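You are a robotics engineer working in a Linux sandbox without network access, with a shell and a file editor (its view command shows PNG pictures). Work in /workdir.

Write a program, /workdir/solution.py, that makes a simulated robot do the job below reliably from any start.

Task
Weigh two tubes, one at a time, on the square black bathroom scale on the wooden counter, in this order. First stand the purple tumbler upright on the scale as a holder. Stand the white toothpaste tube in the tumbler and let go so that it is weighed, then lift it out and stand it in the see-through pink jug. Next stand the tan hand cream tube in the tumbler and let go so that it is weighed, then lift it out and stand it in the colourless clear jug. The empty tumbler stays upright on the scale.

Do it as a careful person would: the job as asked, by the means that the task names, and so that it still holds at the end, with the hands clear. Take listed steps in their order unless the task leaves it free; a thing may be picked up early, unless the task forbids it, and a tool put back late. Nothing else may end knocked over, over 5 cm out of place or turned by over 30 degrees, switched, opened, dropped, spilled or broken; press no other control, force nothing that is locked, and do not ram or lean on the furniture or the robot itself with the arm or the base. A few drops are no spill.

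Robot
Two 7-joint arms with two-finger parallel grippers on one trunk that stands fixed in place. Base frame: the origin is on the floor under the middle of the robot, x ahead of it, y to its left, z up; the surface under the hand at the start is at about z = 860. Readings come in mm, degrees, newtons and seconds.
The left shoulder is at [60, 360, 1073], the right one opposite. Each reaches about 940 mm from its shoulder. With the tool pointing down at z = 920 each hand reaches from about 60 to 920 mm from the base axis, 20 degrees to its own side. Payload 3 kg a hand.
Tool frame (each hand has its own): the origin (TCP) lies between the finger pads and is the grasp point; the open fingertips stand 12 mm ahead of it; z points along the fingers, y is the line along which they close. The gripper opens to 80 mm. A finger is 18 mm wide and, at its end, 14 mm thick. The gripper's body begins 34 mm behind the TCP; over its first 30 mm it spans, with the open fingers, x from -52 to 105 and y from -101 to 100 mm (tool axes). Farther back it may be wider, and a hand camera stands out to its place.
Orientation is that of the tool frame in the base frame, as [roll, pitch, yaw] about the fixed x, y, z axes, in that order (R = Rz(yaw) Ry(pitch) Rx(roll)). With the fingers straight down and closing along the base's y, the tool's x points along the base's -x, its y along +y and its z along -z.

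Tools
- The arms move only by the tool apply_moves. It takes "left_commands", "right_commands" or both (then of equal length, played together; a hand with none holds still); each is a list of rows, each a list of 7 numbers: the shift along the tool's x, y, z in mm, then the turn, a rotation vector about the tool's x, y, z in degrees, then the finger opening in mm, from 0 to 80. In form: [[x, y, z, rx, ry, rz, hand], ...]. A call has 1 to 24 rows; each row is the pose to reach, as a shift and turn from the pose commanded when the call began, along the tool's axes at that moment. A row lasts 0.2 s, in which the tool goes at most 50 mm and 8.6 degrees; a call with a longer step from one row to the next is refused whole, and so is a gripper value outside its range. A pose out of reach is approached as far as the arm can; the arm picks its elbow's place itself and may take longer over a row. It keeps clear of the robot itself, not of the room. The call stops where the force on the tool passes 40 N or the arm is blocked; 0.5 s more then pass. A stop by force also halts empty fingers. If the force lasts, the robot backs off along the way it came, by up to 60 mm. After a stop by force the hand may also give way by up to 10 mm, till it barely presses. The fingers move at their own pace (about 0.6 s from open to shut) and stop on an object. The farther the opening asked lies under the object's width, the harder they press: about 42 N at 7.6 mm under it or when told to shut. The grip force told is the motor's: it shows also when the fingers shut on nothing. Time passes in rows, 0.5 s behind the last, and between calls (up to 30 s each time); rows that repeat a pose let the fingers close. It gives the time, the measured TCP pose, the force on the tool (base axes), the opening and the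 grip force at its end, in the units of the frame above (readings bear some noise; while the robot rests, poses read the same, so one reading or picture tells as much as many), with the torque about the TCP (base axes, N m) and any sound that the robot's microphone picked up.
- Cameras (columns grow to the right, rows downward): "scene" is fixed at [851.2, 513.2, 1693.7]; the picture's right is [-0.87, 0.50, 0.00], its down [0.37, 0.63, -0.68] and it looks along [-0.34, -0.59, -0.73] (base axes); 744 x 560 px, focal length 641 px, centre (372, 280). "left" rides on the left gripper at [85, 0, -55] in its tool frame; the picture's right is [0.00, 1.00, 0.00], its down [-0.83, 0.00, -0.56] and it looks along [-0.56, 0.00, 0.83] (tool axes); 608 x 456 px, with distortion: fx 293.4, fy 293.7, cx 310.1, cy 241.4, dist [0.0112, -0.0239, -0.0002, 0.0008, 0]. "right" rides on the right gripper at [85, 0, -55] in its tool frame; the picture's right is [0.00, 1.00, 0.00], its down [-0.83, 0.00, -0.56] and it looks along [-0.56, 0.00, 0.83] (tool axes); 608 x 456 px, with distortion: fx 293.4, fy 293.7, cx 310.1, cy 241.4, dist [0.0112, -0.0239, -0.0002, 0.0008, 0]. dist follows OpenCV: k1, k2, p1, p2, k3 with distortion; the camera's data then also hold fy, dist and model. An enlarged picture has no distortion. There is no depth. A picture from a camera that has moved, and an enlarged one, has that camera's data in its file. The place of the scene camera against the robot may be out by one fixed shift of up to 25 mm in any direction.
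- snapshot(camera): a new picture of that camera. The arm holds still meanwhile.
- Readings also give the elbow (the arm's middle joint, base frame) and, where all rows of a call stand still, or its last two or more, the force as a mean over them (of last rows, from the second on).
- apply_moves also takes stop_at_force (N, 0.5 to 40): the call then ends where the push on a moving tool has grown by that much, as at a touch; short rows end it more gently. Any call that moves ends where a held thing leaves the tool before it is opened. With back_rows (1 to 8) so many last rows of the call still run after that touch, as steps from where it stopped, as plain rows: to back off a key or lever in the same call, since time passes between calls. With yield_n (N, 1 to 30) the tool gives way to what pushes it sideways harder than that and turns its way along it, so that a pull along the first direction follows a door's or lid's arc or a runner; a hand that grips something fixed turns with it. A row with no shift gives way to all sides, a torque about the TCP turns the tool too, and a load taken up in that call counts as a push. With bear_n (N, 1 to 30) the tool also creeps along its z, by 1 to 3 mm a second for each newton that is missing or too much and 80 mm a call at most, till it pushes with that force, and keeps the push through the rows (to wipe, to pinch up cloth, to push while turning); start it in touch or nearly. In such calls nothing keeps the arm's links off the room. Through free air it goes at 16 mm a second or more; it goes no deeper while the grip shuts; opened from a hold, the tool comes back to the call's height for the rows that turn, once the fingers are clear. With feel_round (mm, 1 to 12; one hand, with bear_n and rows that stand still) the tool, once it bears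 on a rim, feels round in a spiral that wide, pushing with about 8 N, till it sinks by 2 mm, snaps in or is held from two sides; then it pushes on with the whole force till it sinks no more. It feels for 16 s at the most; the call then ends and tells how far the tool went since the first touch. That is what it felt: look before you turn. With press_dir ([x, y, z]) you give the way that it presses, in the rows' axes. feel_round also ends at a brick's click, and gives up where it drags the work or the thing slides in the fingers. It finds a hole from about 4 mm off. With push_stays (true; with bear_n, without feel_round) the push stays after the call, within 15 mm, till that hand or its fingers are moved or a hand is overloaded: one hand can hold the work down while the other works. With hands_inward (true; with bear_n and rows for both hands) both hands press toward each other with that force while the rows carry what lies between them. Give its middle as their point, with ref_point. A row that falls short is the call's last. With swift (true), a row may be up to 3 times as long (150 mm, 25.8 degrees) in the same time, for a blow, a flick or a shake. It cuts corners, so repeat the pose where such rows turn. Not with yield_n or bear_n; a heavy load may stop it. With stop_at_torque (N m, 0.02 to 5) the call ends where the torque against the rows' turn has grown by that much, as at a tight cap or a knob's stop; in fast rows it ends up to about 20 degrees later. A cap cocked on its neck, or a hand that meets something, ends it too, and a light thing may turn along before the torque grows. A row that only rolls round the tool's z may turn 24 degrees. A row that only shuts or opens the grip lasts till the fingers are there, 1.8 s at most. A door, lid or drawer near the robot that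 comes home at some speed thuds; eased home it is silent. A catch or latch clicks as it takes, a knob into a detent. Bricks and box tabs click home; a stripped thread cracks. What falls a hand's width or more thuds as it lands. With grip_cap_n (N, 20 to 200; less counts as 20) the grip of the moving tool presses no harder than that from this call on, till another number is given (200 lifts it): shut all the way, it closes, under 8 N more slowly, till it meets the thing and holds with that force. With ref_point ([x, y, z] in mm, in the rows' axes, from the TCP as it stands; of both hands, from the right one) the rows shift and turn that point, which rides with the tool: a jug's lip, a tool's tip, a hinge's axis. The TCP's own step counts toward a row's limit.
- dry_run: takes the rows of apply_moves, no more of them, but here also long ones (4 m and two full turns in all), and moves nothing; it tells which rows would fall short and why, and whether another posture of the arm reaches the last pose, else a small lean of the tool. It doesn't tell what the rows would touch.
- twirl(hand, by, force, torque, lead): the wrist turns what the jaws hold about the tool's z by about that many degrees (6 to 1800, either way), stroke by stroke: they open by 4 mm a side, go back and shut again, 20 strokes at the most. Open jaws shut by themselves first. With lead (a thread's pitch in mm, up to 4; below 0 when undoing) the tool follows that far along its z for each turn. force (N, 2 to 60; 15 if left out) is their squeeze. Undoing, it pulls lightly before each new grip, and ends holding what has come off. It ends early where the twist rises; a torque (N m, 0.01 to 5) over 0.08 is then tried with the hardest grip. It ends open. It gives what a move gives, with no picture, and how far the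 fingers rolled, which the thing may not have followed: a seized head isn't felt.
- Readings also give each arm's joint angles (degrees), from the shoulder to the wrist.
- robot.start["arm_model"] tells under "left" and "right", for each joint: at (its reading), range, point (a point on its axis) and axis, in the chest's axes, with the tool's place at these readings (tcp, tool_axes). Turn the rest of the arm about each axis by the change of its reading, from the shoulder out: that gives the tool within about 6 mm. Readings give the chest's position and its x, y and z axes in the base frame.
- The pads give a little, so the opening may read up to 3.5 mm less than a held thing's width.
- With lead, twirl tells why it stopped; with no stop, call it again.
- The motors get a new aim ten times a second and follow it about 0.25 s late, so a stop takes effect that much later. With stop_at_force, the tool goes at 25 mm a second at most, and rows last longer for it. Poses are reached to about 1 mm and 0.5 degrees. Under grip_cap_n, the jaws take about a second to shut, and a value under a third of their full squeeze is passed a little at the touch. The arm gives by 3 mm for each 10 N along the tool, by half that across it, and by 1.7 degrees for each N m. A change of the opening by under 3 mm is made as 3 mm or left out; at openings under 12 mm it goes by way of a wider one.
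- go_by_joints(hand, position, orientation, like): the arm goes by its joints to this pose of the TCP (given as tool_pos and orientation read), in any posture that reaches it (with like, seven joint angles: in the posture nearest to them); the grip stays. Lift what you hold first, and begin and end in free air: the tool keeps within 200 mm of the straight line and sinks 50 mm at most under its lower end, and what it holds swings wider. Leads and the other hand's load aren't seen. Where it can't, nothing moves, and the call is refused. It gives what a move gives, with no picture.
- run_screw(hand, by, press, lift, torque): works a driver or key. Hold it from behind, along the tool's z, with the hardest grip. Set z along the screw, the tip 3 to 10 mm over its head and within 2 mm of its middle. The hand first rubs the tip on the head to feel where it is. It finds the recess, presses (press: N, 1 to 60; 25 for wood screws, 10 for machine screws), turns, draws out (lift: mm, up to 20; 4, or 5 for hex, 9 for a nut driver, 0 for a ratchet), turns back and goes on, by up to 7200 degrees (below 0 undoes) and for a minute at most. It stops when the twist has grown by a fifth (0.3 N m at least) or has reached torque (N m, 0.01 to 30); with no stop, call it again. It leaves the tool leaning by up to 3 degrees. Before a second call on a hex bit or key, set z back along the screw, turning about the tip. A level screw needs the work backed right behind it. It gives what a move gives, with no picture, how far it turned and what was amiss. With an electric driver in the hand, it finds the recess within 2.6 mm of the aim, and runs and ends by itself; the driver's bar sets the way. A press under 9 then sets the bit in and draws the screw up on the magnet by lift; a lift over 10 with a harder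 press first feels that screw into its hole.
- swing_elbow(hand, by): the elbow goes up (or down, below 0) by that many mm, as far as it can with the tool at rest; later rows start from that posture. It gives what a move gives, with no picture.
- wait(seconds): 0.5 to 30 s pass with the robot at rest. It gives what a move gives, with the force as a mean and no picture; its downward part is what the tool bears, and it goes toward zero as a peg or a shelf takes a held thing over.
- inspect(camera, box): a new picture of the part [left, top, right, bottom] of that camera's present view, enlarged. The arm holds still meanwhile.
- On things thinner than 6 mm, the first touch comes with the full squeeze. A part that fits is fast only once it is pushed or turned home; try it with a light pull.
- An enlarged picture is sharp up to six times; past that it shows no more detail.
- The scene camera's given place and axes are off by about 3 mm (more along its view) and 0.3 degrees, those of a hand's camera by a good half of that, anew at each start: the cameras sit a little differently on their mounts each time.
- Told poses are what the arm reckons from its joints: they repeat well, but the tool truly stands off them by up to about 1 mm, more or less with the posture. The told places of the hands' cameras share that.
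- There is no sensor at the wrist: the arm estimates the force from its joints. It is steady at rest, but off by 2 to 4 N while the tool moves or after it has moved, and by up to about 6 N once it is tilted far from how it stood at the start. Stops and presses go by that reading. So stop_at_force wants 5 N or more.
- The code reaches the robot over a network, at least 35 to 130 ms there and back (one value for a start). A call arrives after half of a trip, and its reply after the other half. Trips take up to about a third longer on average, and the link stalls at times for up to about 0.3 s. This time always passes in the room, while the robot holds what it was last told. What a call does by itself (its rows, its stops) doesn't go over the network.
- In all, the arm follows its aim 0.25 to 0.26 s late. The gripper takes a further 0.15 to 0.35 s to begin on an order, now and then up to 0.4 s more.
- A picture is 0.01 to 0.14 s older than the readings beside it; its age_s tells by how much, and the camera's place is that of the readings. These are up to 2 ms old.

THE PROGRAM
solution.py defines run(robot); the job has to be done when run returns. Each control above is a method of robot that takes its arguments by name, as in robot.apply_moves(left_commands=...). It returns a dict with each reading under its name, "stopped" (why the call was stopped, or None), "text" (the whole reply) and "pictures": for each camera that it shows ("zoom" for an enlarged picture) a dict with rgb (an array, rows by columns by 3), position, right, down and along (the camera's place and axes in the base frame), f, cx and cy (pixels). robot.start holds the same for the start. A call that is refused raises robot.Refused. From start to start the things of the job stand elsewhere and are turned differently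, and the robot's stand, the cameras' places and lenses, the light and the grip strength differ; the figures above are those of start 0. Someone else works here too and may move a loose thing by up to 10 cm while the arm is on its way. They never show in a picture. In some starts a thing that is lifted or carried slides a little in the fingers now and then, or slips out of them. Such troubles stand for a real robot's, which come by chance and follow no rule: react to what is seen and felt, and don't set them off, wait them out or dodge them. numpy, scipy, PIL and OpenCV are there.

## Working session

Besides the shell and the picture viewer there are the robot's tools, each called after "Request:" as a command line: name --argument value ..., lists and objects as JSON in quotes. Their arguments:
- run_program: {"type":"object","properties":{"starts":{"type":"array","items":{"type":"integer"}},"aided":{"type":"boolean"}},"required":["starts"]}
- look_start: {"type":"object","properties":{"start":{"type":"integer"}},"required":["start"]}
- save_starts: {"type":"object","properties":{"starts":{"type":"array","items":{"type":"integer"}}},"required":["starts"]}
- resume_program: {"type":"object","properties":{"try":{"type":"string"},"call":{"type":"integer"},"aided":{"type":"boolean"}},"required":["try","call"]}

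Start 0 reads:
time: 0.0
left_tool_pos: [568.3, 321.1, 1292.9]
left_orientation: [-180.0, 0.0, 180.0]
left_contact_force: [0.0, 0.0, 0.0]
left_ft_torque: [0.0, 0.0, 0.0]
left_opening: 80.0
left_gripper_force: 0.0
left_joint angles: [4.2, -7.1, 0.2, 94.0, 0.0, 93.1, 4.4]
left_elbow: [103.1, 357.0, 1397.0]
right_tool_pos: [585.6, -266.7, 1191.4]
right_orientation: [180.0, 0.0, -180.0]
right_contact_force: [0.0, 0.0, 0.0]
right_ft_torque: [0.0, 0.0, 0.0]
right_opening: 80.0
right_gripper_force: 0.0
right_joint angles: [6.4, -5.3, 3.5, 107.0, 0.3, 78.3, 9.8]
right_elbow: [111.9, -348.9, 1395.0]
chest position: [0.0, -0.1, 1072.8]
chest axes: [[1.0, 0.0, 0.0], [0.0, 1.0, 0.0], [0.0, 0.0, 1.0]]
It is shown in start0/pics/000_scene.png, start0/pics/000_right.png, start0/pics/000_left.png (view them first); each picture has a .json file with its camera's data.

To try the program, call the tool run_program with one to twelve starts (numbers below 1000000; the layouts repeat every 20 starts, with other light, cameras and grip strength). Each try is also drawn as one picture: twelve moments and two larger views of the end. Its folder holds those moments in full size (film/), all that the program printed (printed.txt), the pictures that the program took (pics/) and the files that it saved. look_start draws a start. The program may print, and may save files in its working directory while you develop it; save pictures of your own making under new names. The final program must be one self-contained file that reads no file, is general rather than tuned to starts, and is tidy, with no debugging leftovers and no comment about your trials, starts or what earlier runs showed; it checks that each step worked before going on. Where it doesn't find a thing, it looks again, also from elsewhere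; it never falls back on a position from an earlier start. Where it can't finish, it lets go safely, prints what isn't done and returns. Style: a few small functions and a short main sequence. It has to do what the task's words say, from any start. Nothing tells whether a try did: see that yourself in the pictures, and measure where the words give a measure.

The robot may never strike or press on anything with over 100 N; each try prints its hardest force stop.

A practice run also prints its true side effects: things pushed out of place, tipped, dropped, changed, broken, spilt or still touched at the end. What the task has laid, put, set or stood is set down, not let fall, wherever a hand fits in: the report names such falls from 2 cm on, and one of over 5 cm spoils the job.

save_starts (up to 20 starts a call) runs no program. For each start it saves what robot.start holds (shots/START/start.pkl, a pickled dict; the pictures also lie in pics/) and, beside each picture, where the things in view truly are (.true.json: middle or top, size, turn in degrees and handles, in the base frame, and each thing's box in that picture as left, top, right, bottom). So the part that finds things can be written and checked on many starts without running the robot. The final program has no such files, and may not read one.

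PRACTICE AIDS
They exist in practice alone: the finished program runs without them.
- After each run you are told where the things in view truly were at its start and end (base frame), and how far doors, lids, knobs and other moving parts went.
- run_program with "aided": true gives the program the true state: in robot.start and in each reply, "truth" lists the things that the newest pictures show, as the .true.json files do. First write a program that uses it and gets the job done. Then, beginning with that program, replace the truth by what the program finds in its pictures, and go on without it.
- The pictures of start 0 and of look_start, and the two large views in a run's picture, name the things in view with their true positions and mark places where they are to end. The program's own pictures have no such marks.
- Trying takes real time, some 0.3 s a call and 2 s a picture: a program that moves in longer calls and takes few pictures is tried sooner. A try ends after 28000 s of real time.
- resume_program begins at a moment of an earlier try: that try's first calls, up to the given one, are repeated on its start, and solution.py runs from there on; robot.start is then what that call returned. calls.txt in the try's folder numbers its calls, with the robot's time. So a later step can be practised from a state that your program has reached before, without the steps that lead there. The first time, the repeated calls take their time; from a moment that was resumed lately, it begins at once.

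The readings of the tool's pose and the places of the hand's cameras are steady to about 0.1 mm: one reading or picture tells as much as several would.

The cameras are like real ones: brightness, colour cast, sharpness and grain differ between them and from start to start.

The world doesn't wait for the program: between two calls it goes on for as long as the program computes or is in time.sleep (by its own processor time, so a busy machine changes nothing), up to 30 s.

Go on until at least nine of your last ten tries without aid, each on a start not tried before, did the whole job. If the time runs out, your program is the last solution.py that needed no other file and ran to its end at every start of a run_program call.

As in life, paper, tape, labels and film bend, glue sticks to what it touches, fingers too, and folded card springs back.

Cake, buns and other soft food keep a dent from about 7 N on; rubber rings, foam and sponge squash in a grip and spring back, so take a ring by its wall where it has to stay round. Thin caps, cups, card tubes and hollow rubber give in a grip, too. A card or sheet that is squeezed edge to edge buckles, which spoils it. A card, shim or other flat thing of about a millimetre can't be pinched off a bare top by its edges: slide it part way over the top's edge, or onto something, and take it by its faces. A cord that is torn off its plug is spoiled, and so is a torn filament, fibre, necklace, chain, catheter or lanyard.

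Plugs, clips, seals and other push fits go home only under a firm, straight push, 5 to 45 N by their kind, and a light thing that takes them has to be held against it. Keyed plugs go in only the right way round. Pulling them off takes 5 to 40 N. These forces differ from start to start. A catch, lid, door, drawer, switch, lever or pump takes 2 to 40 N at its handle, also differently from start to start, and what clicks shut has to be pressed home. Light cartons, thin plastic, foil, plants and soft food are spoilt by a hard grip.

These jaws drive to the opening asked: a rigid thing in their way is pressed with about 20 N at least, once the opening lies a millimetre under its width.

```bash
cd /workdir; ls -laR . | head -50; cat start0/pics/*.json; nproc; free -g; python3 -c "import cv2, numpy, scipy, PIL; print(cv2.__version__, numpy.__version__, scipy.__version__, PIL.__version__)"; python3 --version
```

```text
.:
total 16
drwxr-xr-x  4 agent agent 4096 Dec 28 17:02 .
drwxr-xr-x 22 root  root  4096 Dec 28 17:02 ..
drwxr-xr-x  2 agent agent 4096 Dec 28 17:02 pics
drwxr-xr-x  3 agent agent 4096 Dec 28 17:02 start0

./pics:
total 8
drwxr-xr-x 2 agent agent 4096 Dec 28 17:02 .
drwxr-xr-x 4 agent agent 4096 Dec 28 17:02 ..

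./start0:
total 12
drwxr-xr-x 3 agent agent 4096 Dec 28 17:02 .
drwxr-xr-x 4 agent agent 4096 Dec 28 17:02 ..
drwxr-xr-x 2 agent agent 4096 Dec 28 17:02 pics

./start0/pics:
total 1436
drwxr-xr-x 2 agent agent   4096 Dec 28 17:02 .
drwxr-xr-x 3 agent agent   4096 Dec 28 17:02 ..
-rw-r--r-- 1 agent agent    273 Jan  1  1970 000_left.json
-rw-r--r-- 1 agent agent 405889 Jan  1  1970 000_left.png
-rw-r--r-- 1 agent agent    270 Jan  1  1970 000_right.json
-rw-r--r-- 1 agent agent 366209 Jan  1  1970 000_right.png
-rw-r--r-- 1 agent agent    195 Jan  1  1970 000_scene.json
-rw-r--r-- 1 agent agent 668133 Jan  1  1970 000_scene.png
{"position": [483.4, 321.2, 1348.4], "right": [-0.0001, 1.0, 0.0004], "down": [0.8268, -0.0002, 0.5625], "along": [0.5625, 0.0004, -0.8268], "f": 293.4, "cx": 310.1, "cy": 241.4, "fy": 293.7, "dist": [0.0112, -0.0239, -0.0002, 0.0008, 0], "model": "radial", "age_s": 0.088}{"position": [500.5, -265.7, 1247.7], "right": [0.0, 1.0, 0.0006], "down": [0.8266, -0.0003, 0.5628], "along": [0.5628, 0.0004, -0.8266], "f": 293.4, "cx": 310.1, "cy": 241.4, "fy": 293.7, "dist": [0.0112, -0.0239, -0.0002, 0.0008, 0], "model": "radial", "age_s": 0.096}{"position": [851.2, 513.2, 1693.7], "right": [-0.8651, 0.5016, 0.0], "down": [0.3659, 0.6312, -0.6839], "along": [-0.343, -0.5917, -0.7296], "f": 640.6, "cx": 372.0, "cy": 280.0, "age_s": 0.093}2
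               total        used        free      shared  buff/cache   available
Mem:               3           0           3           0           0           3
Swap:              0           0           0
4.12.0 2.3.5 1.16.1 12.3.0
Python 3.13.15
```

View /workdir/start0/pics/000_scene.png

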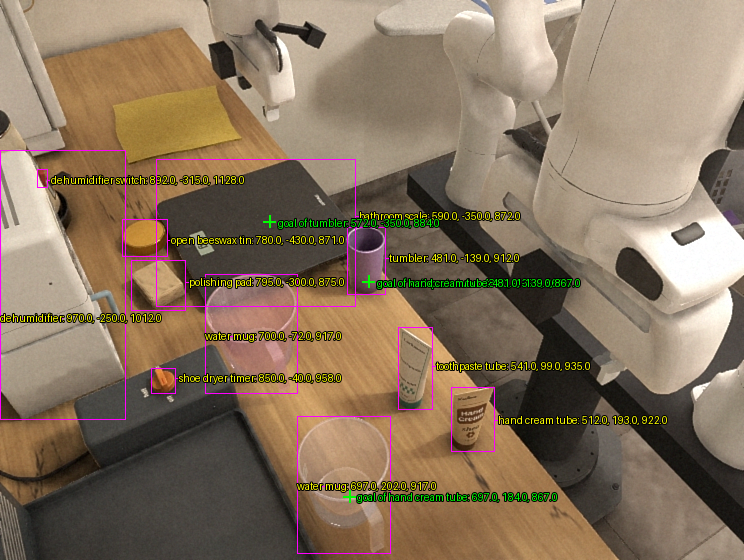

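View /workdir/start0/pics/000_right.png

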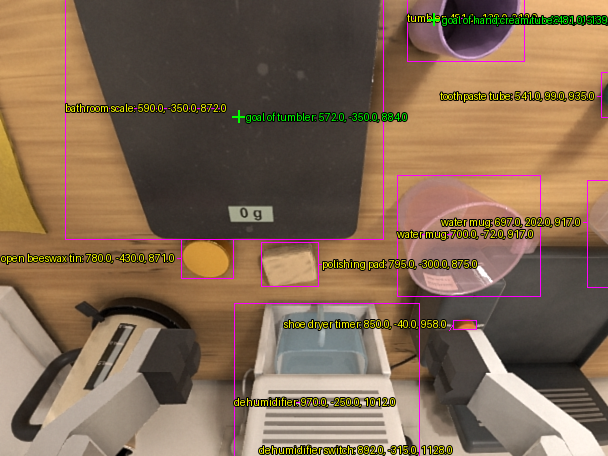

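View /workdir/start0/pics/000_left.png

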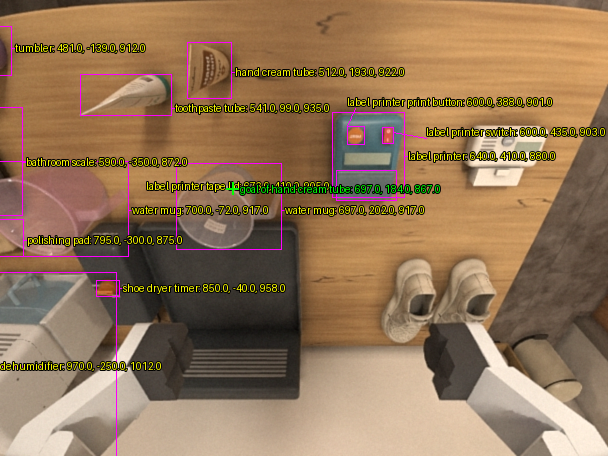

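Request:
save_starts --starts '[0,1,2,3,4,5,6,7,8,9,10,11,12,13,14,15,16,17,18,19]'

```text
shots/0: start.pkl, pics/000_scene.true.json, pics/000_right.true.json, pics/000_left.true.json
shots/1: start.pkl, pics/000_scene.true.json, pics/000_right.true.json, pics/000_left.true.json
shots/2: start.pkl, pics/000_scene.true.json, pics/000_right.true.json, pics/000_left.true.json
shots/3: start.pkl, pics/000_scene.true.json, pics/000_right.true.json, pics/000_left.true.json
shots/4: start.pkl, pics/000_scene.true.json, pics/000_right.true.json, pics/000_left.true.json
shots/5: start.pkl, pics/000_scene.true.json, pics/000_right.true.json, pics/000_left.true.json
shots/6: start.pkl, pics/000_scene.true.json, pics/000_right.true.json, pics/000_left.true.json
shots/7: start.pkl, pics/000_scene.true.json, pics/000_right.true.json, pics/000_left.true.json
shots/8: start.pkl, pics/000_scene.true.json, pics/000_right.true.json, pics/000_left.true.json
shots/9: start.pkl, pics/000_scene.true.json, pics/000_right.true.json, pics/000_left.true.json
shots/10: start.pkl, pics/000_scene.true.json, pics/000_right.true.json, pics/000_left.true.json
shots/11: start.pkl, pics/000_scene.true.json, pics/000_right.true.json, pics/000_left.true.json
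shots/12: start.pkl, pics/000_scene.true.json, pics/000_right.true.json, pics/000_left.true.json
shots/13: start.pkl, pics/000_scene.true.json, pics/000_right.true.json, pics/000_left.true.json
shots/14: start.pkl, pics/000_scene.true.json, pics/000_right.true.json, pics/000_left.true.json
shots/15: start.pkl, pics/000_scene.true.json, pics/000_right.true.json, pics/000_left.true.json
shots/16: start.pkl, pics/000_scene.true.json, pics/000_right.true.json, pics/000_left.true.json
shots/17: start.pkl, pics/000_scene.true.json, pics/000_right.true.json, pics/000_left.true.json
shots/18: start.pkl, pics/000_scene.true.json, pics/000_right.true.json, pics/000_left.true.json
shots/19: start.pkl, pics/000_scene.true.json, pics/000_right.true.json, pics/000_left.true.json
```

```bash
cd /workdir; ls -la shots/0 shots/0/pics; cat shots/0/pics/000_scene.true.json; python3 -c "
import pickle
s=pickle.load(open('shots/0/start.pkl','rb'))
for k,v in s.items():
    if k=='pictures':
        for c,p in v.items(): print(c,{a:(b if a!='rgb' else b.shape) for a,b in p.items()})
    else: print(k,v)
"
```

```text
shots/0:
total 2864
drwxr-xr-x  3 agent agent    4096 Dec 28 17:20 .
drwxr-xr-x 22 agent agent    4096 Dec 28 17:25 ..
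drwxr-xr-x  2 agent agent    4096 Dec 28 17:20 pics
-rw-r--r--  1 agent agent 2918267 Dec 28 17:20 start.pkl

shots/0/pics:
total 1448
drwxr-xr-x 2 agent agent   4096 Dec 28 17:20 .
drwxr-xr-x 3 agent agent   4096 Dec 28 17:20 ..
-rw-r--r-- 1 agent agent    273 Jan  1  1970 000_left.json
-rw-r--r-- 1 agent agent 399107 Jan  1  1970 000_left.png
-rw-r--r-- 1 agent agent   3112 Jan  1  1970 000_left.true.json
-rw-r--r-- 1 agent agent    270 Jan  1  1970 000_right.json
-rw-r--r-- 1 agent agent 359260 Jan  1  1970 000_right.png
-rw-r--r-- 1 agent agent   3032 Jan  1  1970 000_right.true.json
-rw-r--r-- 1 agent agent    195 Jan  1  1970 000_scene.json
-rw-r--r-- 1 agent agent 686795 Jan  1  1970 000_scene.png
-rw-r--r-- 1 agent agent   3060 Jan  1  1970 000_scene.true.json
{"time_s": 0.0, "things": [{"name": "tumbler", "centre": [481.0, -139.0, 912.0], "size": [62.0, 60.0, 104.0], "yaw": 87.0, "tilt": 0, "foot_top_z": [860.0, 964.0], "box": [347, 227, 385, 294]}, {"name": "bathroom scale pan", "top": [572.0, -350.0, 884.0], "size": [276.0, 220.0], "yaw": 90.0}, {"name": "toothpaste tube", "centre": [541.0, 99.0, 935.0], "size": [54.0, 38.0, 150.0], "yaw": 109.0, "tilt": 0, "foot_top_z": [860.0, 1010.0], "box": [398, 327, 432, 409]}, {"name": "water mug", "centre": [700.0, -72.0, 917.0], "size": [164.0, 125.0, 114.0], "yaw": 90.0, "tilt": 0, "foot_top_z": [860.0, 974.0], "handles": [[700.0, 4.0, 924.0]], "box": [205, 274, 297, 393]}, {"name": "hand cream tube", "centre": [512.0, 193.0, 922.0], "size": [54.0, 38.0, 125.0], "yaw": 163.0, "tilt": 0, "foot_top_z": [860.0, 985.0], "box": [451, 387, 494, 451]}, {"name": "water mug", "centre": [697.0, 202.0, 917.0], "size": [144.0, 105.0, 113.0], "yaw": 89.0, "tilt": 0, "foot_top_z": [860.0, 973.0], "handles": [[698.0, 268.0, 923.0]],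 "box": [297, 416, 390, 553]}, {"name": "dehumidifier switch", "centre": [892.0, -315.0, 1128.0], "handles": [[887.0, -315.0, 1133.0]], "moves": "turns", "axis": [0.0, 1.0, 0.0], "pivot": [894.0, -315.0, 1128.0], "now": -0.0, "shut_open": [0.0, 24.0], "box": [37, 169, 47, 187]}, {"name": "bathroom scale", "centre": [590.0, -350.0, 872.0], "size": [300.0, 300.0, 24.0], "yaw": 90.0, "tilt": 0, "foot_top_z": [860.0, 884.0], "box": [156, 159, 355, 306]}, {"name": "polishing pad", "centre": [795.0, -300.0, 875.0], "corners": [[761.0, -267.0, 878.0], [774.0, -342.0, 881.0], [829.0, -333.0, 882.0], [816.0, -258.0, 878.0]], "top_z": 890.0, "box": [131, 260, 185, 310]}, {"name": "label printer print button", "centre": [600.0, 388.0, 901.0], "handles": [[600.0, 388.0, 904.0]], "moves": "slides", "axis": [0.0, 0.0, -1.0], "now": -0.0, "shut_open": [0.0, 2.0]}, {"name": "label printer switch", "centre": [600.0, 435.0, 903.0], "handles": [[605.0, 435.0, 908.0]], "moves": "turns", "axis": [0.0, 1.0, 0.0], "pivot": [600.0, 435.0, 901.0], "now": 0.0, "shut_open": [0.0, 24.0]}, {"name": "open beeswax tin", "centre": [780.0, -430.0, 871.0], "size": [76.0, 76.0, 22.0], "yaw": -90.0, "tilt": 0, "foot_top_z": [860.0, 882.0], "box": [122, 219, 167, 256]}, {"name": "label printer tape lid", "centre": [676.0, 410.0, 905.0], "handles": [[652.0, 410.0, 906.0]], "moves": "turns", "axis": [0.0, 1.0, 0.0], "pivot": [702.0, 410.0, 902.0], "now": -0.0, "shut_open": [0.0, 100.0]}, {"name": "dehumidifier", "centre": [970.0, -250.0, 1012.0], "size": [200.0, 150.0, 305.0], "yaw": -90.0, "tilt": 0, "foot_top_z": [860.0, 1165.0], "box": [0, 150, 125, 419]}, {"name": "shoe dryer timer", "centre": [850.0, -40.0, 958.0], "handles": [[850.0, -40.0, 964.0]], "moves": "turns", "axis": [0.0, 0.0, -1.0], "pivot": [850.0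, -40.0, 950.0], "now": 0.0, "shut_open": [0.0, 180.0], "box": [151, 368, 175, 393]}, {"name": "label printer", "centre": [640.0, 410.0, 880.0], "size": [100.0, 130.0, 40.0], "yaw": -90.0, "tilt": 0, "foot_top_z": [860.0, 900.0]}]}stopped None
text time: 0.0
left_tool_pos: [568.3, 321.1, 1292.9]
left_orientation: [-180.0, 0.0, 180.0]
left_contact_force: [0.0, 0.0, 0.0]
left_ft_torque: [0.0, 0.0, 0.0]
left_opening: 80.0
left_gripper_force: 0.0
left_joint angles: [4.2, -7.1, 0.2, 94.0, 0.0, 93.1, 4.4]
left_elbow: [103.1, 357.0, 1397.0]
right_tool_pos: [585.6, -266.7, 1191.4]
right_orientation: [180.0, 0.0, -180.0]
right_contact_force: [0.0, 0.0, 0.0]
right_ft_torque: [0.0, 0.0, 0.0]
right_opening: 80.0
right_gripper_force: 0.0
right_joint angles: [6.4, -5.3, 3.5, 107.0, 0.3, 78.3, 9.8]
right_elbow: [111.9, -348.9, 1395.0]
chest position: [0.0, -0.1, 1072.8]
chest axes: [[1.0, 0.0, 0.0], [0.0, 1.0, 0.0], [0.0, 0.0, 1.0]]
time 0.0
left_tool_pos [568.3, 321.1, 1292.9]
left_orientation [-180.0, 0.0, 180.0]
left_contact_force [0.0, 0.0, 0.0]
left_ft_torque [0.0, 0.0, 0.0]
left_opening 80.0
left_gripper_force 0.0
left_joint angles [4.2, -7.1, 0.2, 94.0, 0.0, 93.1, 4.4]
left_elbow [103.1, 357.0, 1397.0]
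right_tool_pos [585.6, -266.7, 1191.4]
right_orientation [180.0, 0.0, -180.0]
right_contact_force [0.0, 0.0, 0.0]
right_ft_torque [0.0, 0.0, 0.0]
right_opening 80.0
right_gripper_force 0.0
right_joint angles [6.4, -5.3, 3.5, 107.0, 0.3, 78.3, 9.8]
right_elbow [111.9, -348.9, 1395.0]
chest position [0.0, -0.1, 1072.8]
chest axes [[1.0, 0.0, 0.0], [0.0, 1.0, 0.0], [0.0, 0.0, 1.0]]
scene {'position': array([ 851.2,  513.2, 1693.7]), 'right': array([-0.8651,  0.5016,  0.    ]), 'down': array([ 0.3659,  0.6312, -0.6839]), 'along': array([-0.343 , -0.5917, -0.7296]), 'f': 640.6, 'cx': 372.0, 'cy': 280.0, 'age_s': 0.093, 'rgb': (560, 744, 3)}
right {'position': array([ 500.5, -265.7, 1247.7]), 'right': array([0.e+00, 1.e+00, 6.e-04]), 'down': array([ 8.266e-01, -3.000e-04,  5.628e-01]), 'along': array([ 5.628e-01,  4.000e-04, -8.266e-01]), 'f': 293.4, 'cx': 310.1, 'cy': 241.4, 'fy': 293.7, 'dist': array([ 0.0112, -0.0239, -0.0002,  0.0008,  0.    ]), 'model': 'radial', 'age_s': 0.096, 'rgb': (456, 608, 3)}
left {'position': array([ 483.4,  321.2, 1348.4]), 'right': array([-1.e-04,  1.e+00,  4.e-04]), 'down': array([ 8.268e-01, -2.000e-04,  5.625e-01]), 'along': array([ 5.625e-01,  4.000e-04, -8.268e-01]), 'f': 293.4, 'cx': 310.1, 'cy': 241.4, 'fy': 293.7, 'dist': array([ 0.0112, -0.0239, -0.0002,  0.0008,  0.    ]), 'model': 'radial', 'age_s': 0.088, 'rgb': (456, 608, 3)}
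arm_model {'left': {'at': [4.18, -7.11, 0.19, 94.01, 0.02, 93.11, 4.38], 'range': [[-164.0, 164.0], [-99.0, 99.0], [-164.0, 164.0], [6.0, 174.0], [-164.0, 164.0], [-33.0, 179.0], [-209.0, 119.0]], 'point': [[60.0, 360.0, 0.0], [60.0, 360.0, 0.0], [21.0, 362.9, 313.6], [102.6, 356.6, 323.8], [480.5, 327.7, 427.0], [480.5, 327.7, 427.0], [568.2, 321.0, 320.0]], 'axis': [[0.0, 0.0, -1.0], [0.0728, 0.9973, 0.0], [0.1235, -0.009, -0.9923], [0.0761, 0.9971, 0.0004], [-0.9956, 0.0761, -0.0542], [0.0762, 0.9971, 0.0001], [0.0, -0.0001, 1.0]], 'slides': [False, False, False, False, False, False, False], 'tcp': [568.2, 321.0, 220.0], 'tool_axes': [[-1.0, -0.0002, 0.0], [-0.0002, 1.0, 0.0001], [0.0, 0.0001, -1.0]]}, 'right': {'at': [6.4, -5.29, 3.49, 106.96, 0.32, 78.3, 9.82], 'range': [[-164.0, 164.0], [-99.0, 99.0], [-164.0, 164.0], [6.0, 174.0], [-164.0, 164.0], [-33.0, 179.0], [-209.0, 119.0]], 'point': [[60.0, -360.0, 0.0], [60.0, -360.0, 0.0], [31.1, -363.2, 314.7], [112.0, -349.1, 322.2], [498.9, -281.7, 325.3], [498.9, -281.7, 325.3], [585.7, -266.7, 218.3]], 'axis': [[0.0, 0.0, 1.0], [-0.1115, 0.9938, 0.0], [-0.0916, -0.0103, 0.9957], [-0.1716, 0.9852, -0.0056], [0.965, 0.1669, -0.2025], [-0.1704, 0.9854, -0.0001], [0.0002, 0.0, -1.0]], 'slides': [False, False, False, False, False, False, False], 'tcp': [585.7, -266.7, 118.3], 'tool_axes': [[-1.0, 0.0, -0.0002], [0.0, 1.0, 0.0], [0.0002, 0.0, -1.0]]}}
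```

```bash
cd /workdir; mkdir -p dev view; cat > dev/summ.py <<'E'
import json,pickle,numpy as np
from PIL import Image, ImageDraw
for s in range(20):
    st=pickle.load(open(f'shots/{s}/start.pkl','rb'))
    print('==',s,'L',st['left_tool_pos'],st['left_orientation'],'R',st['right_tool_pos'],st['right_orientation'],'scene',st['pictures']['scene']['position'],st['pictures']['scene']['along'],st['pictures']['scene']['f'],st['chest position'])
    t=json.load(open(f'shots/{s}/pics/000_scene.true.json'))
    for th in sorted(t['things'],key=lambda a:a['name']):
        if th['name'] in('tumbler','toothpaste tube','hand cream tube','water mug','bathroom scale'):
            print('   ',th['name'],th['centre'],th['size'],th['yaw'],th.get('handles',''),th.get('box'))
for cam in ['scene','left','right']:
  for g in range(0,20,6):
    ims=[Image.open(f'shots/{s}/pics/000_{cam}.png') for s in range(g,min(g+6,20))]
    w,h=ims[0].size
    M=Image.new('RGB',(w*3,h*2))
    for i,im in enumerate(ims):
        ImageDraw.Draw(im).text((5,5),str(g+i),fill=(255,0,0))
        M.paste(im,((i%3)*w,(i//3)*h))
    M.save(f'view/{cam}_{g}.png')
E
python3 dev/summ.py
```

```text
== 0 L [568.3, 321.1, 1292.9] [-180.0, 0.0, 180.0] R [585.6, -266.7, 1191.4] [180.0, 0.0, -180.0] scene [ 851.2  513.2 1693.7] [-0.343  -0.5917 -0.7296] 640.6 [0.0, -0.1, 1072.8]
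    bathroom scale [590.0, -350.0, 872.0] [300.0, 300.0, 24.0] 90.0  [156, 159, 355, 306]
    hand cream tube [512.0, 193.0, 922.0] [54.0, 38.0, 125.0] 163.0  [451, 387, 494, 451]
    toothpaste tube [541.0, 99.0, 935.0] [54.0, 38.0, 150.0] 109.0  [398, 327, 432, 409]
    tumbler [481.0, -139.0, 912.0] [62.0, 60.0, 104.0] 87.0  [347, 227, 385, 294]
    water mug [700.0, -72.0, 917.0] [164.0, 125.0, 114.0] 90.0 [[700.0, 4.0, 924.0]] [205, 274, 297, 393]
    water mug [697.0, 202.0, 917.0] [144.0, 105.0, 113.0] 89.0 [[698.0, 268.0, 923.0]] [297, 416, 390, 553]
== 1 L [531.9, 207.2, 1267.5] [180.0, 0.0, 180.0] R [551.5, -200.3, 1195.8] [180.0, 0.0, -180.0] scene [ 934.4 -843.3 2002.7] [-0.212   0.5963 -0.7743] 699.6 [0.0, 0.2, 1072.9]
    bathroom scale [690.0, -300.0, 872.0] [300.0, 300.0, 24.0] 90.0  [229, 324, 444, 516]
    hand cream tube [587.0, 187.0, 922.0] [54.0, 38.0, 125.0] -47.0  [370, 168, 387, 223]
    toothpaste tube [670.0, 108.0, 935.0] [54.0, 38.0, 150.0] -101.0  [394, 194, 412, 258]
    tumbler [655.0, -91.0, 912.0] [62.0, 60.0, 104.0] -80.0  [346, 276, 380, 332]
    water mug [800.0, -22.0, 917.0] [164.0, 125.0, 114.0] 90.0 [[800.0, 54.0, 924.0]] [411, 256, 482, 342]
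    water mug [724.0, 257.0, 917.0] [144.0, 105.0, 113.0] 90.0 [[724.0, 323.0, 923.0]] [422, 160, 475, 230]
== 2 L [474.8, 212.6, 1208.0] [180.0, 0.1, 180.0] R [630.6, -232.1, 1193.1] [-180.0, 0.0, 180.0] scene [ 936.3 -517.  1753.5] [-0.3098  0.4837 -0.8186] 528.2 [-0.0, 0.2, 1073.0]
    bathroom scale [640.0, -300.0, 872.0] [300.0, 300.0, 24.0] 90.0  [173, 311, 412, 541]
    hand cream tube [583.0, 214.0, 922.0] [54.0, 38.0, 125.0] -116.0  [409, 169, 432, 221]
    toothpaste tube [520.0, 80.0, 935.0] [54.0, 38.0, 150.0] -123.0  [346, 189, 372, 249]
    tumbler [598.0, -39.0, 912.0] [62.0, 60.0, 104.0] 12.0  [342, 254, 376, 309]
    water mug [750.0, -22.0, 917.0] [164.0, 125.0, 114.0] 90.0 [[750.0, 54.0, 924.0]] [394, 270, 470, 358]
    water mug [710.0, 204.0, 917.0] [144.0, 105.0, 113.0] -116.0 [[681.0, 145.0, 923.0]] [439, 182, 510, 253]
== 3 L [568.8, 382.3, 1262.6] [180.0, 0.0, -179.9] R [564.2, -184.0, 1201.6] [180.0, -0.1, -180.0] scene [ 767.6 -677.2 1649.9] [-0.2389  0.6685 -0.7043] 497.1 [-0.1, -0.1, 1073.2]
    bathroom scale [640.0, -250.0, 872.0] [300.0, 300.0, 24.0] 90.0  [273, 325, 489, 522]
    hand cream tube [529.0, 263.0, 922.0] [54.0, 38.0, 125.0] 6.0  [402, 184, 425, 232]
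    toothpaste tube [537.0, 117.0, 935.0] [54.0, 38.0, 150.0] -92.0  [388, 206, 404, 271]
    tumbler [546.0, -27.0, 912.0] [62.0, 60.0, 104.0] 86.0  [364, 265, 395, 321]
    water mug [750.0, 28.0, 917.0] [164.0, 125.0, 114.0] 90.0 [[750.0, 104.0, 924.0]] [453, 259, 524, 342]
    water mug [699.0, 201.0, 917.0] [144.0, 105.0, 113.0] -90.0 [[699.0, 135.0, 923.0]] [457, 201, 508, 272]
== 4 L [598.7, 288.9, 1293.1] [180.0, 0.0, 180.0] R [578.9, -199.8, 1227.3] [-180.0, 0.0, -179.9] scene [ 905.1  887.7 1803.8] [-0.2752 -0.7274 -0.6286] 769.3 [-0.0, 0.1, 1073.1]
    bathroom scale [690.0, -300.0, 872.0] [300.0, 300.0, 24.0] 90.0  [174, 209, 348, 329]
    hand cream tube [574.0, 137.0, 922.0] [54.0, 38.0, 125.0] -165.0  [391, 349, 420, 421]
    toothpaste tube [585.0, 53.0, 935.0] [54.0, 38.0, 150.0] 44.0  [367, 302, 389, 386]
    tumbler [595.0, -97.0, 912.0] [62.0, 60.0, 104.0] 168.0  [323, 269, 359, 334]
    water mug [800.0, -22.0, 917.0] [164.0, 125.0, 114.0] 90.0 [[800.0, 54.0, 924.0]] [189, 298, 272, 408]
    water mug [747.0, 189.0, 917.0] [144.0, 105.0, 113.0] 80.0 [[759.0, 254.0, 923.0]] [264, 380, 343, 499]
== 5 L [599.4, 340.4, 1270.8] [180.0, 0.0, 180.0] R [550.7, -203.2, 1198.8] [180.0, 0.0, 180.0] scene [ 711.5 -653.5 1803.8] [-0.1142  0.5326 -0.8386] 517.7 [0.0, 0.0, 1073.1]
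    bathroom scale [690.0, -350.0, 872.0] [300.0, 300.0, 24.0] 90.0  [291, 331, 485, 526]
    hand cream tube [607.0, 215.0, 922.0] [54.0, 38.0, 125.0] -153.0  [395, 148, 418, 190]
    toothpaste tube [628.0, 112.0, 935.0] [54.0, 38.0, 150.0] -15.0  [396, 172, 420, 229]
    tumbler [595.0, -91.0, 912.0] [62.0, 60.0, 104.0] 50.0  [356, 253, 388, 305]
    water mug [800.0, -72.0, 917.0] [164.0, 125.0, 114.0] 90.0 [[800.0, 4.0, 924.0]] [444, 247, 514, 332]
    water mug [765.0, 129.0, 917.0] [144.0, 105.0, 113.0] -52.0 [[806.0, 77.0, 923.0]] [442, 169, 495, 244]
== 6 L [551.9, 206.7, 1236.5] [179.9, -0.1, 179.9] R [649.6, -251.4, 1225.2] [180.0, 0.0, -180.0] scene [1054.3 -718.3 2046.2] [-0.2774  0.5058 -0.8168] 736.4 [0.0, 0.2, 1073.1]
    bathroom scale [690.0, -300.0, 872.0] [300.0, 300.0, 24.0] 90.0  [184, 316, 418, 530]
    hand cream tube [598.0, 152.0, 922.0] [54.0, 38.0, 125.0] 63.0  [370, 175, 393, 228]
    toothpaste tube [601.0, 59.0, 935.0] [54.0, 38.0, 150.0] -115.0  [348, 198, 372, 261]
    tumbler [575.0, -66.0, 912.0] [62.0, 60.0, 104.0] -120.0  [297, 248, 331, 305]
    water mug [772.0, 9.0, 917.0] [164.0, 125.0, 114.0] -83.0 [[782.0, -66.0, 924.0]] [397, 235, 470, 334]
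    water mug [786.0, 236.0, 917.0] [144.0, 105.0, 113.0] 91.0 [[784.0, 302.0, 923.0]] [455, 174, 513, 249]
== 7 L [590.7, 181.3, 1263.5] [-179.9, 0.1, -180.0] R [596.7, -351.8, 1268.3] [-179.7, 0.0, -179.8] scene [ 954.2 -479.8 1782.3] [-0.3476  0.4101 -0.8432] 522.6 [-0.1, 0.1, 1073.1]
    bathroom scale [640.0, -350.0, 872.0] [300.0, 300.0, 24.0] 90.0  [166, 311, 403, 545]
    hand cream tube [540.0, 79.0, 922.0] [54.0, 38.0, 125.0] 46.0  [385, 200, 412, 246]
    toothpaste tube [610.0, -41.0, 935.0] [54.0, 38.0, 150.0] 4.0  [375, 243, 400, 301]
    tumbler [577.0, -138.0, 912.0] [62.0, 60.0, 104.0] -18.0  [321, 274, 356, 328]
    water mug [750.0, -72.0, 917.0] [164.0, 125.0, 114.0] 90.0 [[750.0, 4.0, 924.0]] [393, 291, 470, 376]
    water mug [701.0, 108.0, 917.0] [144.0, 105.0, 113.0] 149.0 [[644.0, 143.0, 923.0]] [448, 218, 507, 294]
== 8 L [622.4, 265.6, 1257.2] [180.0, 0.0, 180.0] R [575.3, -232.1, 1236.0] [-180.0, 0.0, 180.0] scene [ 935.6  451.6 1664.3] [-0.3933 -0.5779 -0.7151] 769.3 [-0.1, 0.1, 1073.1]
    bathroom scale [640.0, -300.0, 872.0] [300.0, 300.0, 24.0] 90.0  [119, 180, 395, 382]
    hand cream tube [552.0, 165.0, 922.0] [54.0, 38.0, 125.0] 4.0  [501, 411, 551, 500]
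    toothpaste tube [606.0, -23.0, 935.0] [54.0, 38.0, 150.0] -54.0  [363, 312, 409, 408]
    tumbler [516.0, -20.0, 912.0] [62.0, 60.0, 104.0] 87.0  [422, 294, 474, 383]
    water mug [750.0, -22.0, 917.0] [164.0, 125.0, 114.0] 90.0 [[750.0, 54.0, 924.0]] [207, 339, 328, 498]
    water mug [699.0, 154.0, 917.0] [144.0, 105.0, 113.0] -24.0 [[760.0, 127.0, 923.0]] [341, 444, 486, 560]
== 9 L [623.7, 247.3, 1247.9] [180.0, 0.0, 180.0] R [482.9, -205.7, 1289.2] [180.0, 0.0, -180.0] scene [ 818.7 -694.1 1663.4] [-0.2109  0.6461 -0.7336] 521.4 [-0.0, -0.1, 1073.0]
    hand cream tube [536.0, 255.0, 922.0] [54.0, 38.0, 125.0] 14.0  [373, 155, 397, 205]
    toothpaste tube [522.0, 48.0, 935.0] [54.0, 38.0, 150.0] -101.0  [340, 195, 358, 260]
    tumbler [541.0, -51.0, 912.0] [62.0, 60.0, 104.0] 39.0  [323, 244, 356, 303]
    water mug [750.0, -22.0, 917.0] [164.0, 125.0, 114.0] 90.0 [[750.0, 54.0, 924.0]] [415, 245, 489, 333]
    water mug [750.0, 178.0, 917.0] [144.0, 105.0, 113.0] 90.0 [[750.0, 244.0, 923.0]] [445, 187, 500, 258]
== 10 L [596.5, 288.6, 1213.3] [-179.9, -0.1, 179.9] R [620.0, -223.2, 1211.7] [180.0, 0.0, -179.9] scene [ 811.3  777.5 1987.1] [-0.2292 -0.5932 -0.7718] 769.3 [0.0, 0.1, 1072.9]
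    bathroom scale [640.0, -300.0, 872.0] [300.0, 300.0, 24.0] 90.0  [167, 150, 349, 287]
    hand cream tube [545.0, 204.0, 922.0] [54.0, 38.0, 125.0] 119.0  [384, 361, 411, 421]
    toothpaste tube [597.0, 17.0, 935.0] [54.0, 38.0, 150.0] -11.0  [309, 279, 342, 343]
    tumbler [581.0, -92.0, 912.0] [62.0, 60.0, 104.0] -128.0  [297, 238, 332, 298]
    water mug [750.0, -22.0, 917.0] [164.0, 125.0, 114.0] 90.0 [[750.0, 54.0, 924.0]] [188, 266, 267, 373]
    water mug [696.0, 262.0, 917.0] [144.0, 105.0, 113.0] -12.0 [[761.0, 249.0, 923.0]] [271, 404, 367, 497]
== 11 L [475.1, 286.4, 1204.0] [-180.0, 0.0, 180.0] R [526.1, -129.8, 1269.7] [180.0, 0.0, -180.0] scene [ 743.7 -555.  1760. ] [-0.2272  0.5366 -0.8127] 509.5 [-0.1, 0.0, 1073.0]
    bathroom scale [590.0, -250.0, 872.0] [300.0, 300.0, 24.0] 90.0  [244, 318, 462, 530]
    hand cream tube [488.0, 298.0, 922.0] [54.0, 38.0, 125.0] 178.0  [404, 154, 426, 203]
    toothpaste tube [498.0, 153.0, 935.0] [54.0, 38.0, 150.0] -17.0  [385, 188, 406, 247]
    tumbler [501.0, 64.0, 912.0] [62.0, 60.0, 104.0] -149.0  [365, 228, 396, 281]
    water mug [663.0, 22.0, 917.0] [164.0, 125.0, 114.0] -86.0 [[668.0, -54.0, 924.0]] [419, 244, 489, 339]
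    water mug [615.0, 267.0, 917.0] [144.0, 105.0, 113.0] 105.0 [[598.0, 331.0, 923.0]] [439, 172, 491, 241]
== 12 L [504.0, 331.5, 1269.8] [-180.0, 0.0, 180.0] R [641.1, -187.4, 1235.5] [180.0, 0.0, 180.0] scene [ 825.8  500.5 1724.8] [-0.3392 -0.5313 -0.7763] 702.0 [-0.0, 0.0, 1073.2]
    bathroom scale [590.0, -300.0, 872.0] [300.0, 300.0, 24.0] 90.0  [117, 142, 354, 319]
    hand cream tube [495.0, 277.0, 922.0] [54.0, 38.0, 125.0] 100.0  [484, 416, 531, 491]
    toothpaste tube [520.0, 154.0, 935.0] [54.0, 38.0, 150.0] -95.0  [413, 337, 445, 426]
    tumbler [489.0, 27.0, 912.0] [62.0, 60.0, 104.0] 155.0  [373, 278, 418, 354]
    water mug [661.0, -3.0, 917.0] [164.0, 125.0, 114.0] -77.0 [[678.0, -77.0, 924.0]] [228, 299, 332, 417]
    water mug [673.0, 219.0, 917.0] [144.0, 105.0, 113.0] -87.0 [[677.0, 153.0, 923.0]] [312, 436, 413, 560]
== 13 L [509.3, 358.5, 1264.1] [-180.0, 0.0, -179.9] R [578.9, -175.0, 1262.7] [-180.0, -0.1, -179.9] scene [ 871.2  558.7 1719.9] [-0.3321 -0.5486 -0.7673] 642.6 [-0.1, -0.0, 1073.0]
    bathroom scale [690.0, -250.0, 872.0] [300.0, 300.0, 24.0] 90.0  [121, 165, 336, 329]
    hand cream tube [655.0, 286.0, 922.0] [54.0, 38.0, 125.0] 135.0  [387, 436, 431, 495]
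    toothpaste tube [571.0, 123.0, 935.0] [54.0, 38.0, 150.0] 5.0  [381, 301, 412, 378]
    tumbler [604.0, -19.0, 912.0] [62.0, 60.0, 104.0] -83.0  [308, 258, 348, 327]
    water mug [800.0, 28.0, 917.0] [164.0, 125.0, 114.0] 90.0 [[800.0, 104.0, 924.0]] [166, 300, 261, 424]
    water mug [778.0, 255.0, 917.0] [144.0, 105.0, 113.0] 70.0 [[800.0, 317.0, 923.0]] [260, 419, 352, 558]
== 14 L [631.6, 296.1, 1188.2] [-180.0, 0.0, -180.0] R [631.4, -183.8, 1195.4] [180.0, 0.0, -179.9] scene [ 961.6  277.  1783.2] [-0.4167 -0.3711 -0.8299] 677.0 [0.2, -0.0, 1073.1]
    bathroom scale [640.0, -250.0, 872.0] [300.0, 300.0, 24.0] 90.0  [123, 190, 383, 409]
    hand cream tube [559.0, 173.0, 922.0] [54.0, 38.0, 125.0] -128.0  [489, 370, 523, 437]
    toothpaste tube [534.0, 78.0, 935.0] [54.0, 38.0, 150.0] -46.0  [447, 321, 492, 384]
    tumbler [539.0, -6.0, 912.0] [62.0, 60.0, 104.0] 107.0  [395, 288, 439, 357]
    water mug [716.0, 50.0, 917.0] [164.0, 125.0, 114.0] -80.0 [[729.0, -25.0, 924.0]] [310, 377, 427, 492]
    water mug [695.0, 223.0, 917.0] [144.0, 105.0, 113.0] -170.0 [[630.0, 211.0, 923.0]] [429, 454, 525, 560]
== 15 L [576.7, 246.0, 1236.8] [-180.0, 0.0, -180.0] R [618.0, -307.1, 1210.1] [-179.9, 0.0, 180.0] scene [ 241.5 -703.3 1681.3] [ 0.3123  0.6846 -0.6586] 606.9 [-0.0, 0.1, 1072.9]
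    bathroom scale [590.0, -300.0, 872.0] [300.0, 300.0, 24.0] 90.0  [344, 355, 613, 560]
    hand cream tube [527.0, 142.0, 922.0] [54.0, 38.0, 125.0] -37.0  [308, 242, 336, 299]
    toothpaste tube [509.0, 6.0, 935.0] [54.0, 38.0, 150.0] -145.0  [332, 271, 353, 331]
    tumbler [479.0, -86.0, 912.0] [62.0, 60.0, 104.0] -147.0  [326, 327, 365, 395]
    water mug [644.0, -39.0, 917.0] [164.0, 125.0, 114.0] -180.0 [[568.0, -39.0, 924.0]] [379, 263, 471, 352]
    water mug [667.0, 229.0, 917.0] [144.0, 105.0, 113.0] 96.0 [[660.0, 295.0, 923.0]] [349, 196, 404, 267]
== 16 L [601.0, 343.3, 1195.6] [-180.0, 0.0, -180.0] R [586.4, -165.9, 1223.4] [-179.9, 0.1, -179.9] scene [ 957.3 -590.7 1722.8] [-0.2947  0.5452 -0.7848] 523.4 [0.1, -0.0, 1073.1]
    bathroom scale [690.0, -300.0, 872.0] [300.0, 300.0, 24.0] 90.0  [194, 310, 430, 530]
    hand cream tube [619.0, 220.0, 922.0] [54.0, 38.0, 125.0] 179.0  [402, 163, 425, 215]
    toothpaste tube [570.0, 102.0, 935.0] [54.0, 38.0, 150.0] -142.0  [353, 182, 380, 239]
    tumbler [591.0, 24.0, 912.0] [62.0, 60.0, 104.0] 176.0  [342, 217, 373, 272]
    water mug [756.0, -27.0, 917.0] [164.0, 125.0, 114.0] -81.0 [[767.0, -103.0, 924.0]] [390, 240, 462, 337]
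    water mug [776.0, 180.0, 917.0] [144.0, 105.0, 113.0] 79.0 [[789.0, 245.0, 923.0]] [443, 193, 499, 264]
== 17 L [492.8, 227.1, 1249.1] [-180.0, 0.0, -180.0] R [587.6, -225.6, 1209.2] [-180.0, 0.0, -180.0] scene [ 981.3 -491.1 1737.1] [-0.3681  0.4735 -0.8002] 519.5 [0.2, 0.1, 1073.1]
    bathroom scale [640.0, -300.0, 872.0] [300.0, 300.0, 24.0] 90.0  [159, 315, 400, 547]
    hand cream tube [567.0, 229.0, 922.0] [54.0, 38.0, 125.0] 172.0  [413, 176, 435, 229]
    toothpaste tube [556.0, 7.0, 935.0] [54.0, 38.0, 150.0] -123.0  [340, 231, 368, 290]
    tumbler [533.0, -78.0, 912.0] [62.0, 60.0, 104.0] -106.0  [299, 260, 334, 316]
    water mug [718.0, -25.0, 917.0] [164.0, 125.0, 114.0] -78.0 [[733.0, -100.0, 924.0]] [381, 265, 455, 364]
    water mug [689.0, 214.0, 917.0] [144.0, 105.0, 113.0] -175.0 [[623.0, 209.0, 923.0]] [434, 201, 507, 271]
== 18 L [566.5, 281.9, 1277.4] [180.0, 0.0, -180.0] R [647.2, -238.8, 1248.4] [180.0, 0.0, 180.0] scene [1005.4 -485.7 1800.4] [-0.3523  0.4322 -0.8301] 489.2 [0.0, 0.1, 1073.1]
    bathroom scale [690.0, -350.0, 872.0] [300.0, 300.0, 24.0] 90.0  [182, 319, 400, 535]
    hand cream tube [613.0, 236.0, 922.0] [54.0, 38.0, 125.0] 16.0  [429, 177, 453, 222]
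    toothpaste tube [600.0, 14.0, 935.0] [54.0, 38.0, 150.0] -140.0  [364, 229, 390, 278]
    tumbler [611.0, -95.0, 912.0] [62.0, 60.0, 104.0] 58.0  [332, 267, 362, 316]
    water mug [758.0, -83.0, 917.0] [164.0, 125.0, 114.0] 104.0 [[739.0, -9.0, 924.0]] [371, 286, 441, 368]
    water mug [753.0, 151.0, 917.0] [144.0, 105.0, 113.0] 130.0 [[711.0, 202.0, 923.0]] [447, 219, 501, 289]
== 19 L [473.8, 318.1, 1295.0] [180.0, 0.0, -180.0] R [594.4, -222.4, 1257.9] [180.0, 0.1, -179.9] scene [ 923.3  360.3 1748.1] [-0.4543 -0.4351 -0.7774] 703.1 [-0.1, 0.0, 1073.1]
    bathroom scale [590.0, -250.0, 872.0] [300.0, 300.0, 24.0] 90.0  [104, 201, 370, 413]
    hand cream tube [519.0, 177.0, 922.0] [54.0, 38.0, 125.0] -121.0  [471, 383, 505, 460]
    toothpaste tube [466.0, 76.0, 935.0] [54.0, 38.0, 150.0] -106.0  [439, 302, 474, 389]
    tumbler [466.0, -3.0, 912.0] [62.0, 60.0, 104.0] 98.0  [391, 287, 437, 361]
    water mug [700.0, 28.0, 917.0] [164.0, 125.0, 114.0] 90.0 [[700.0, 104.0, 924.0]] [238, 370, 357, 505]
    water mug [649.0, 220.0, 917.0] [144.0, 105.0, 113.0] 51.0 [[691.0, 271.0, 923.0]] [402, 445, 501, 560]
```

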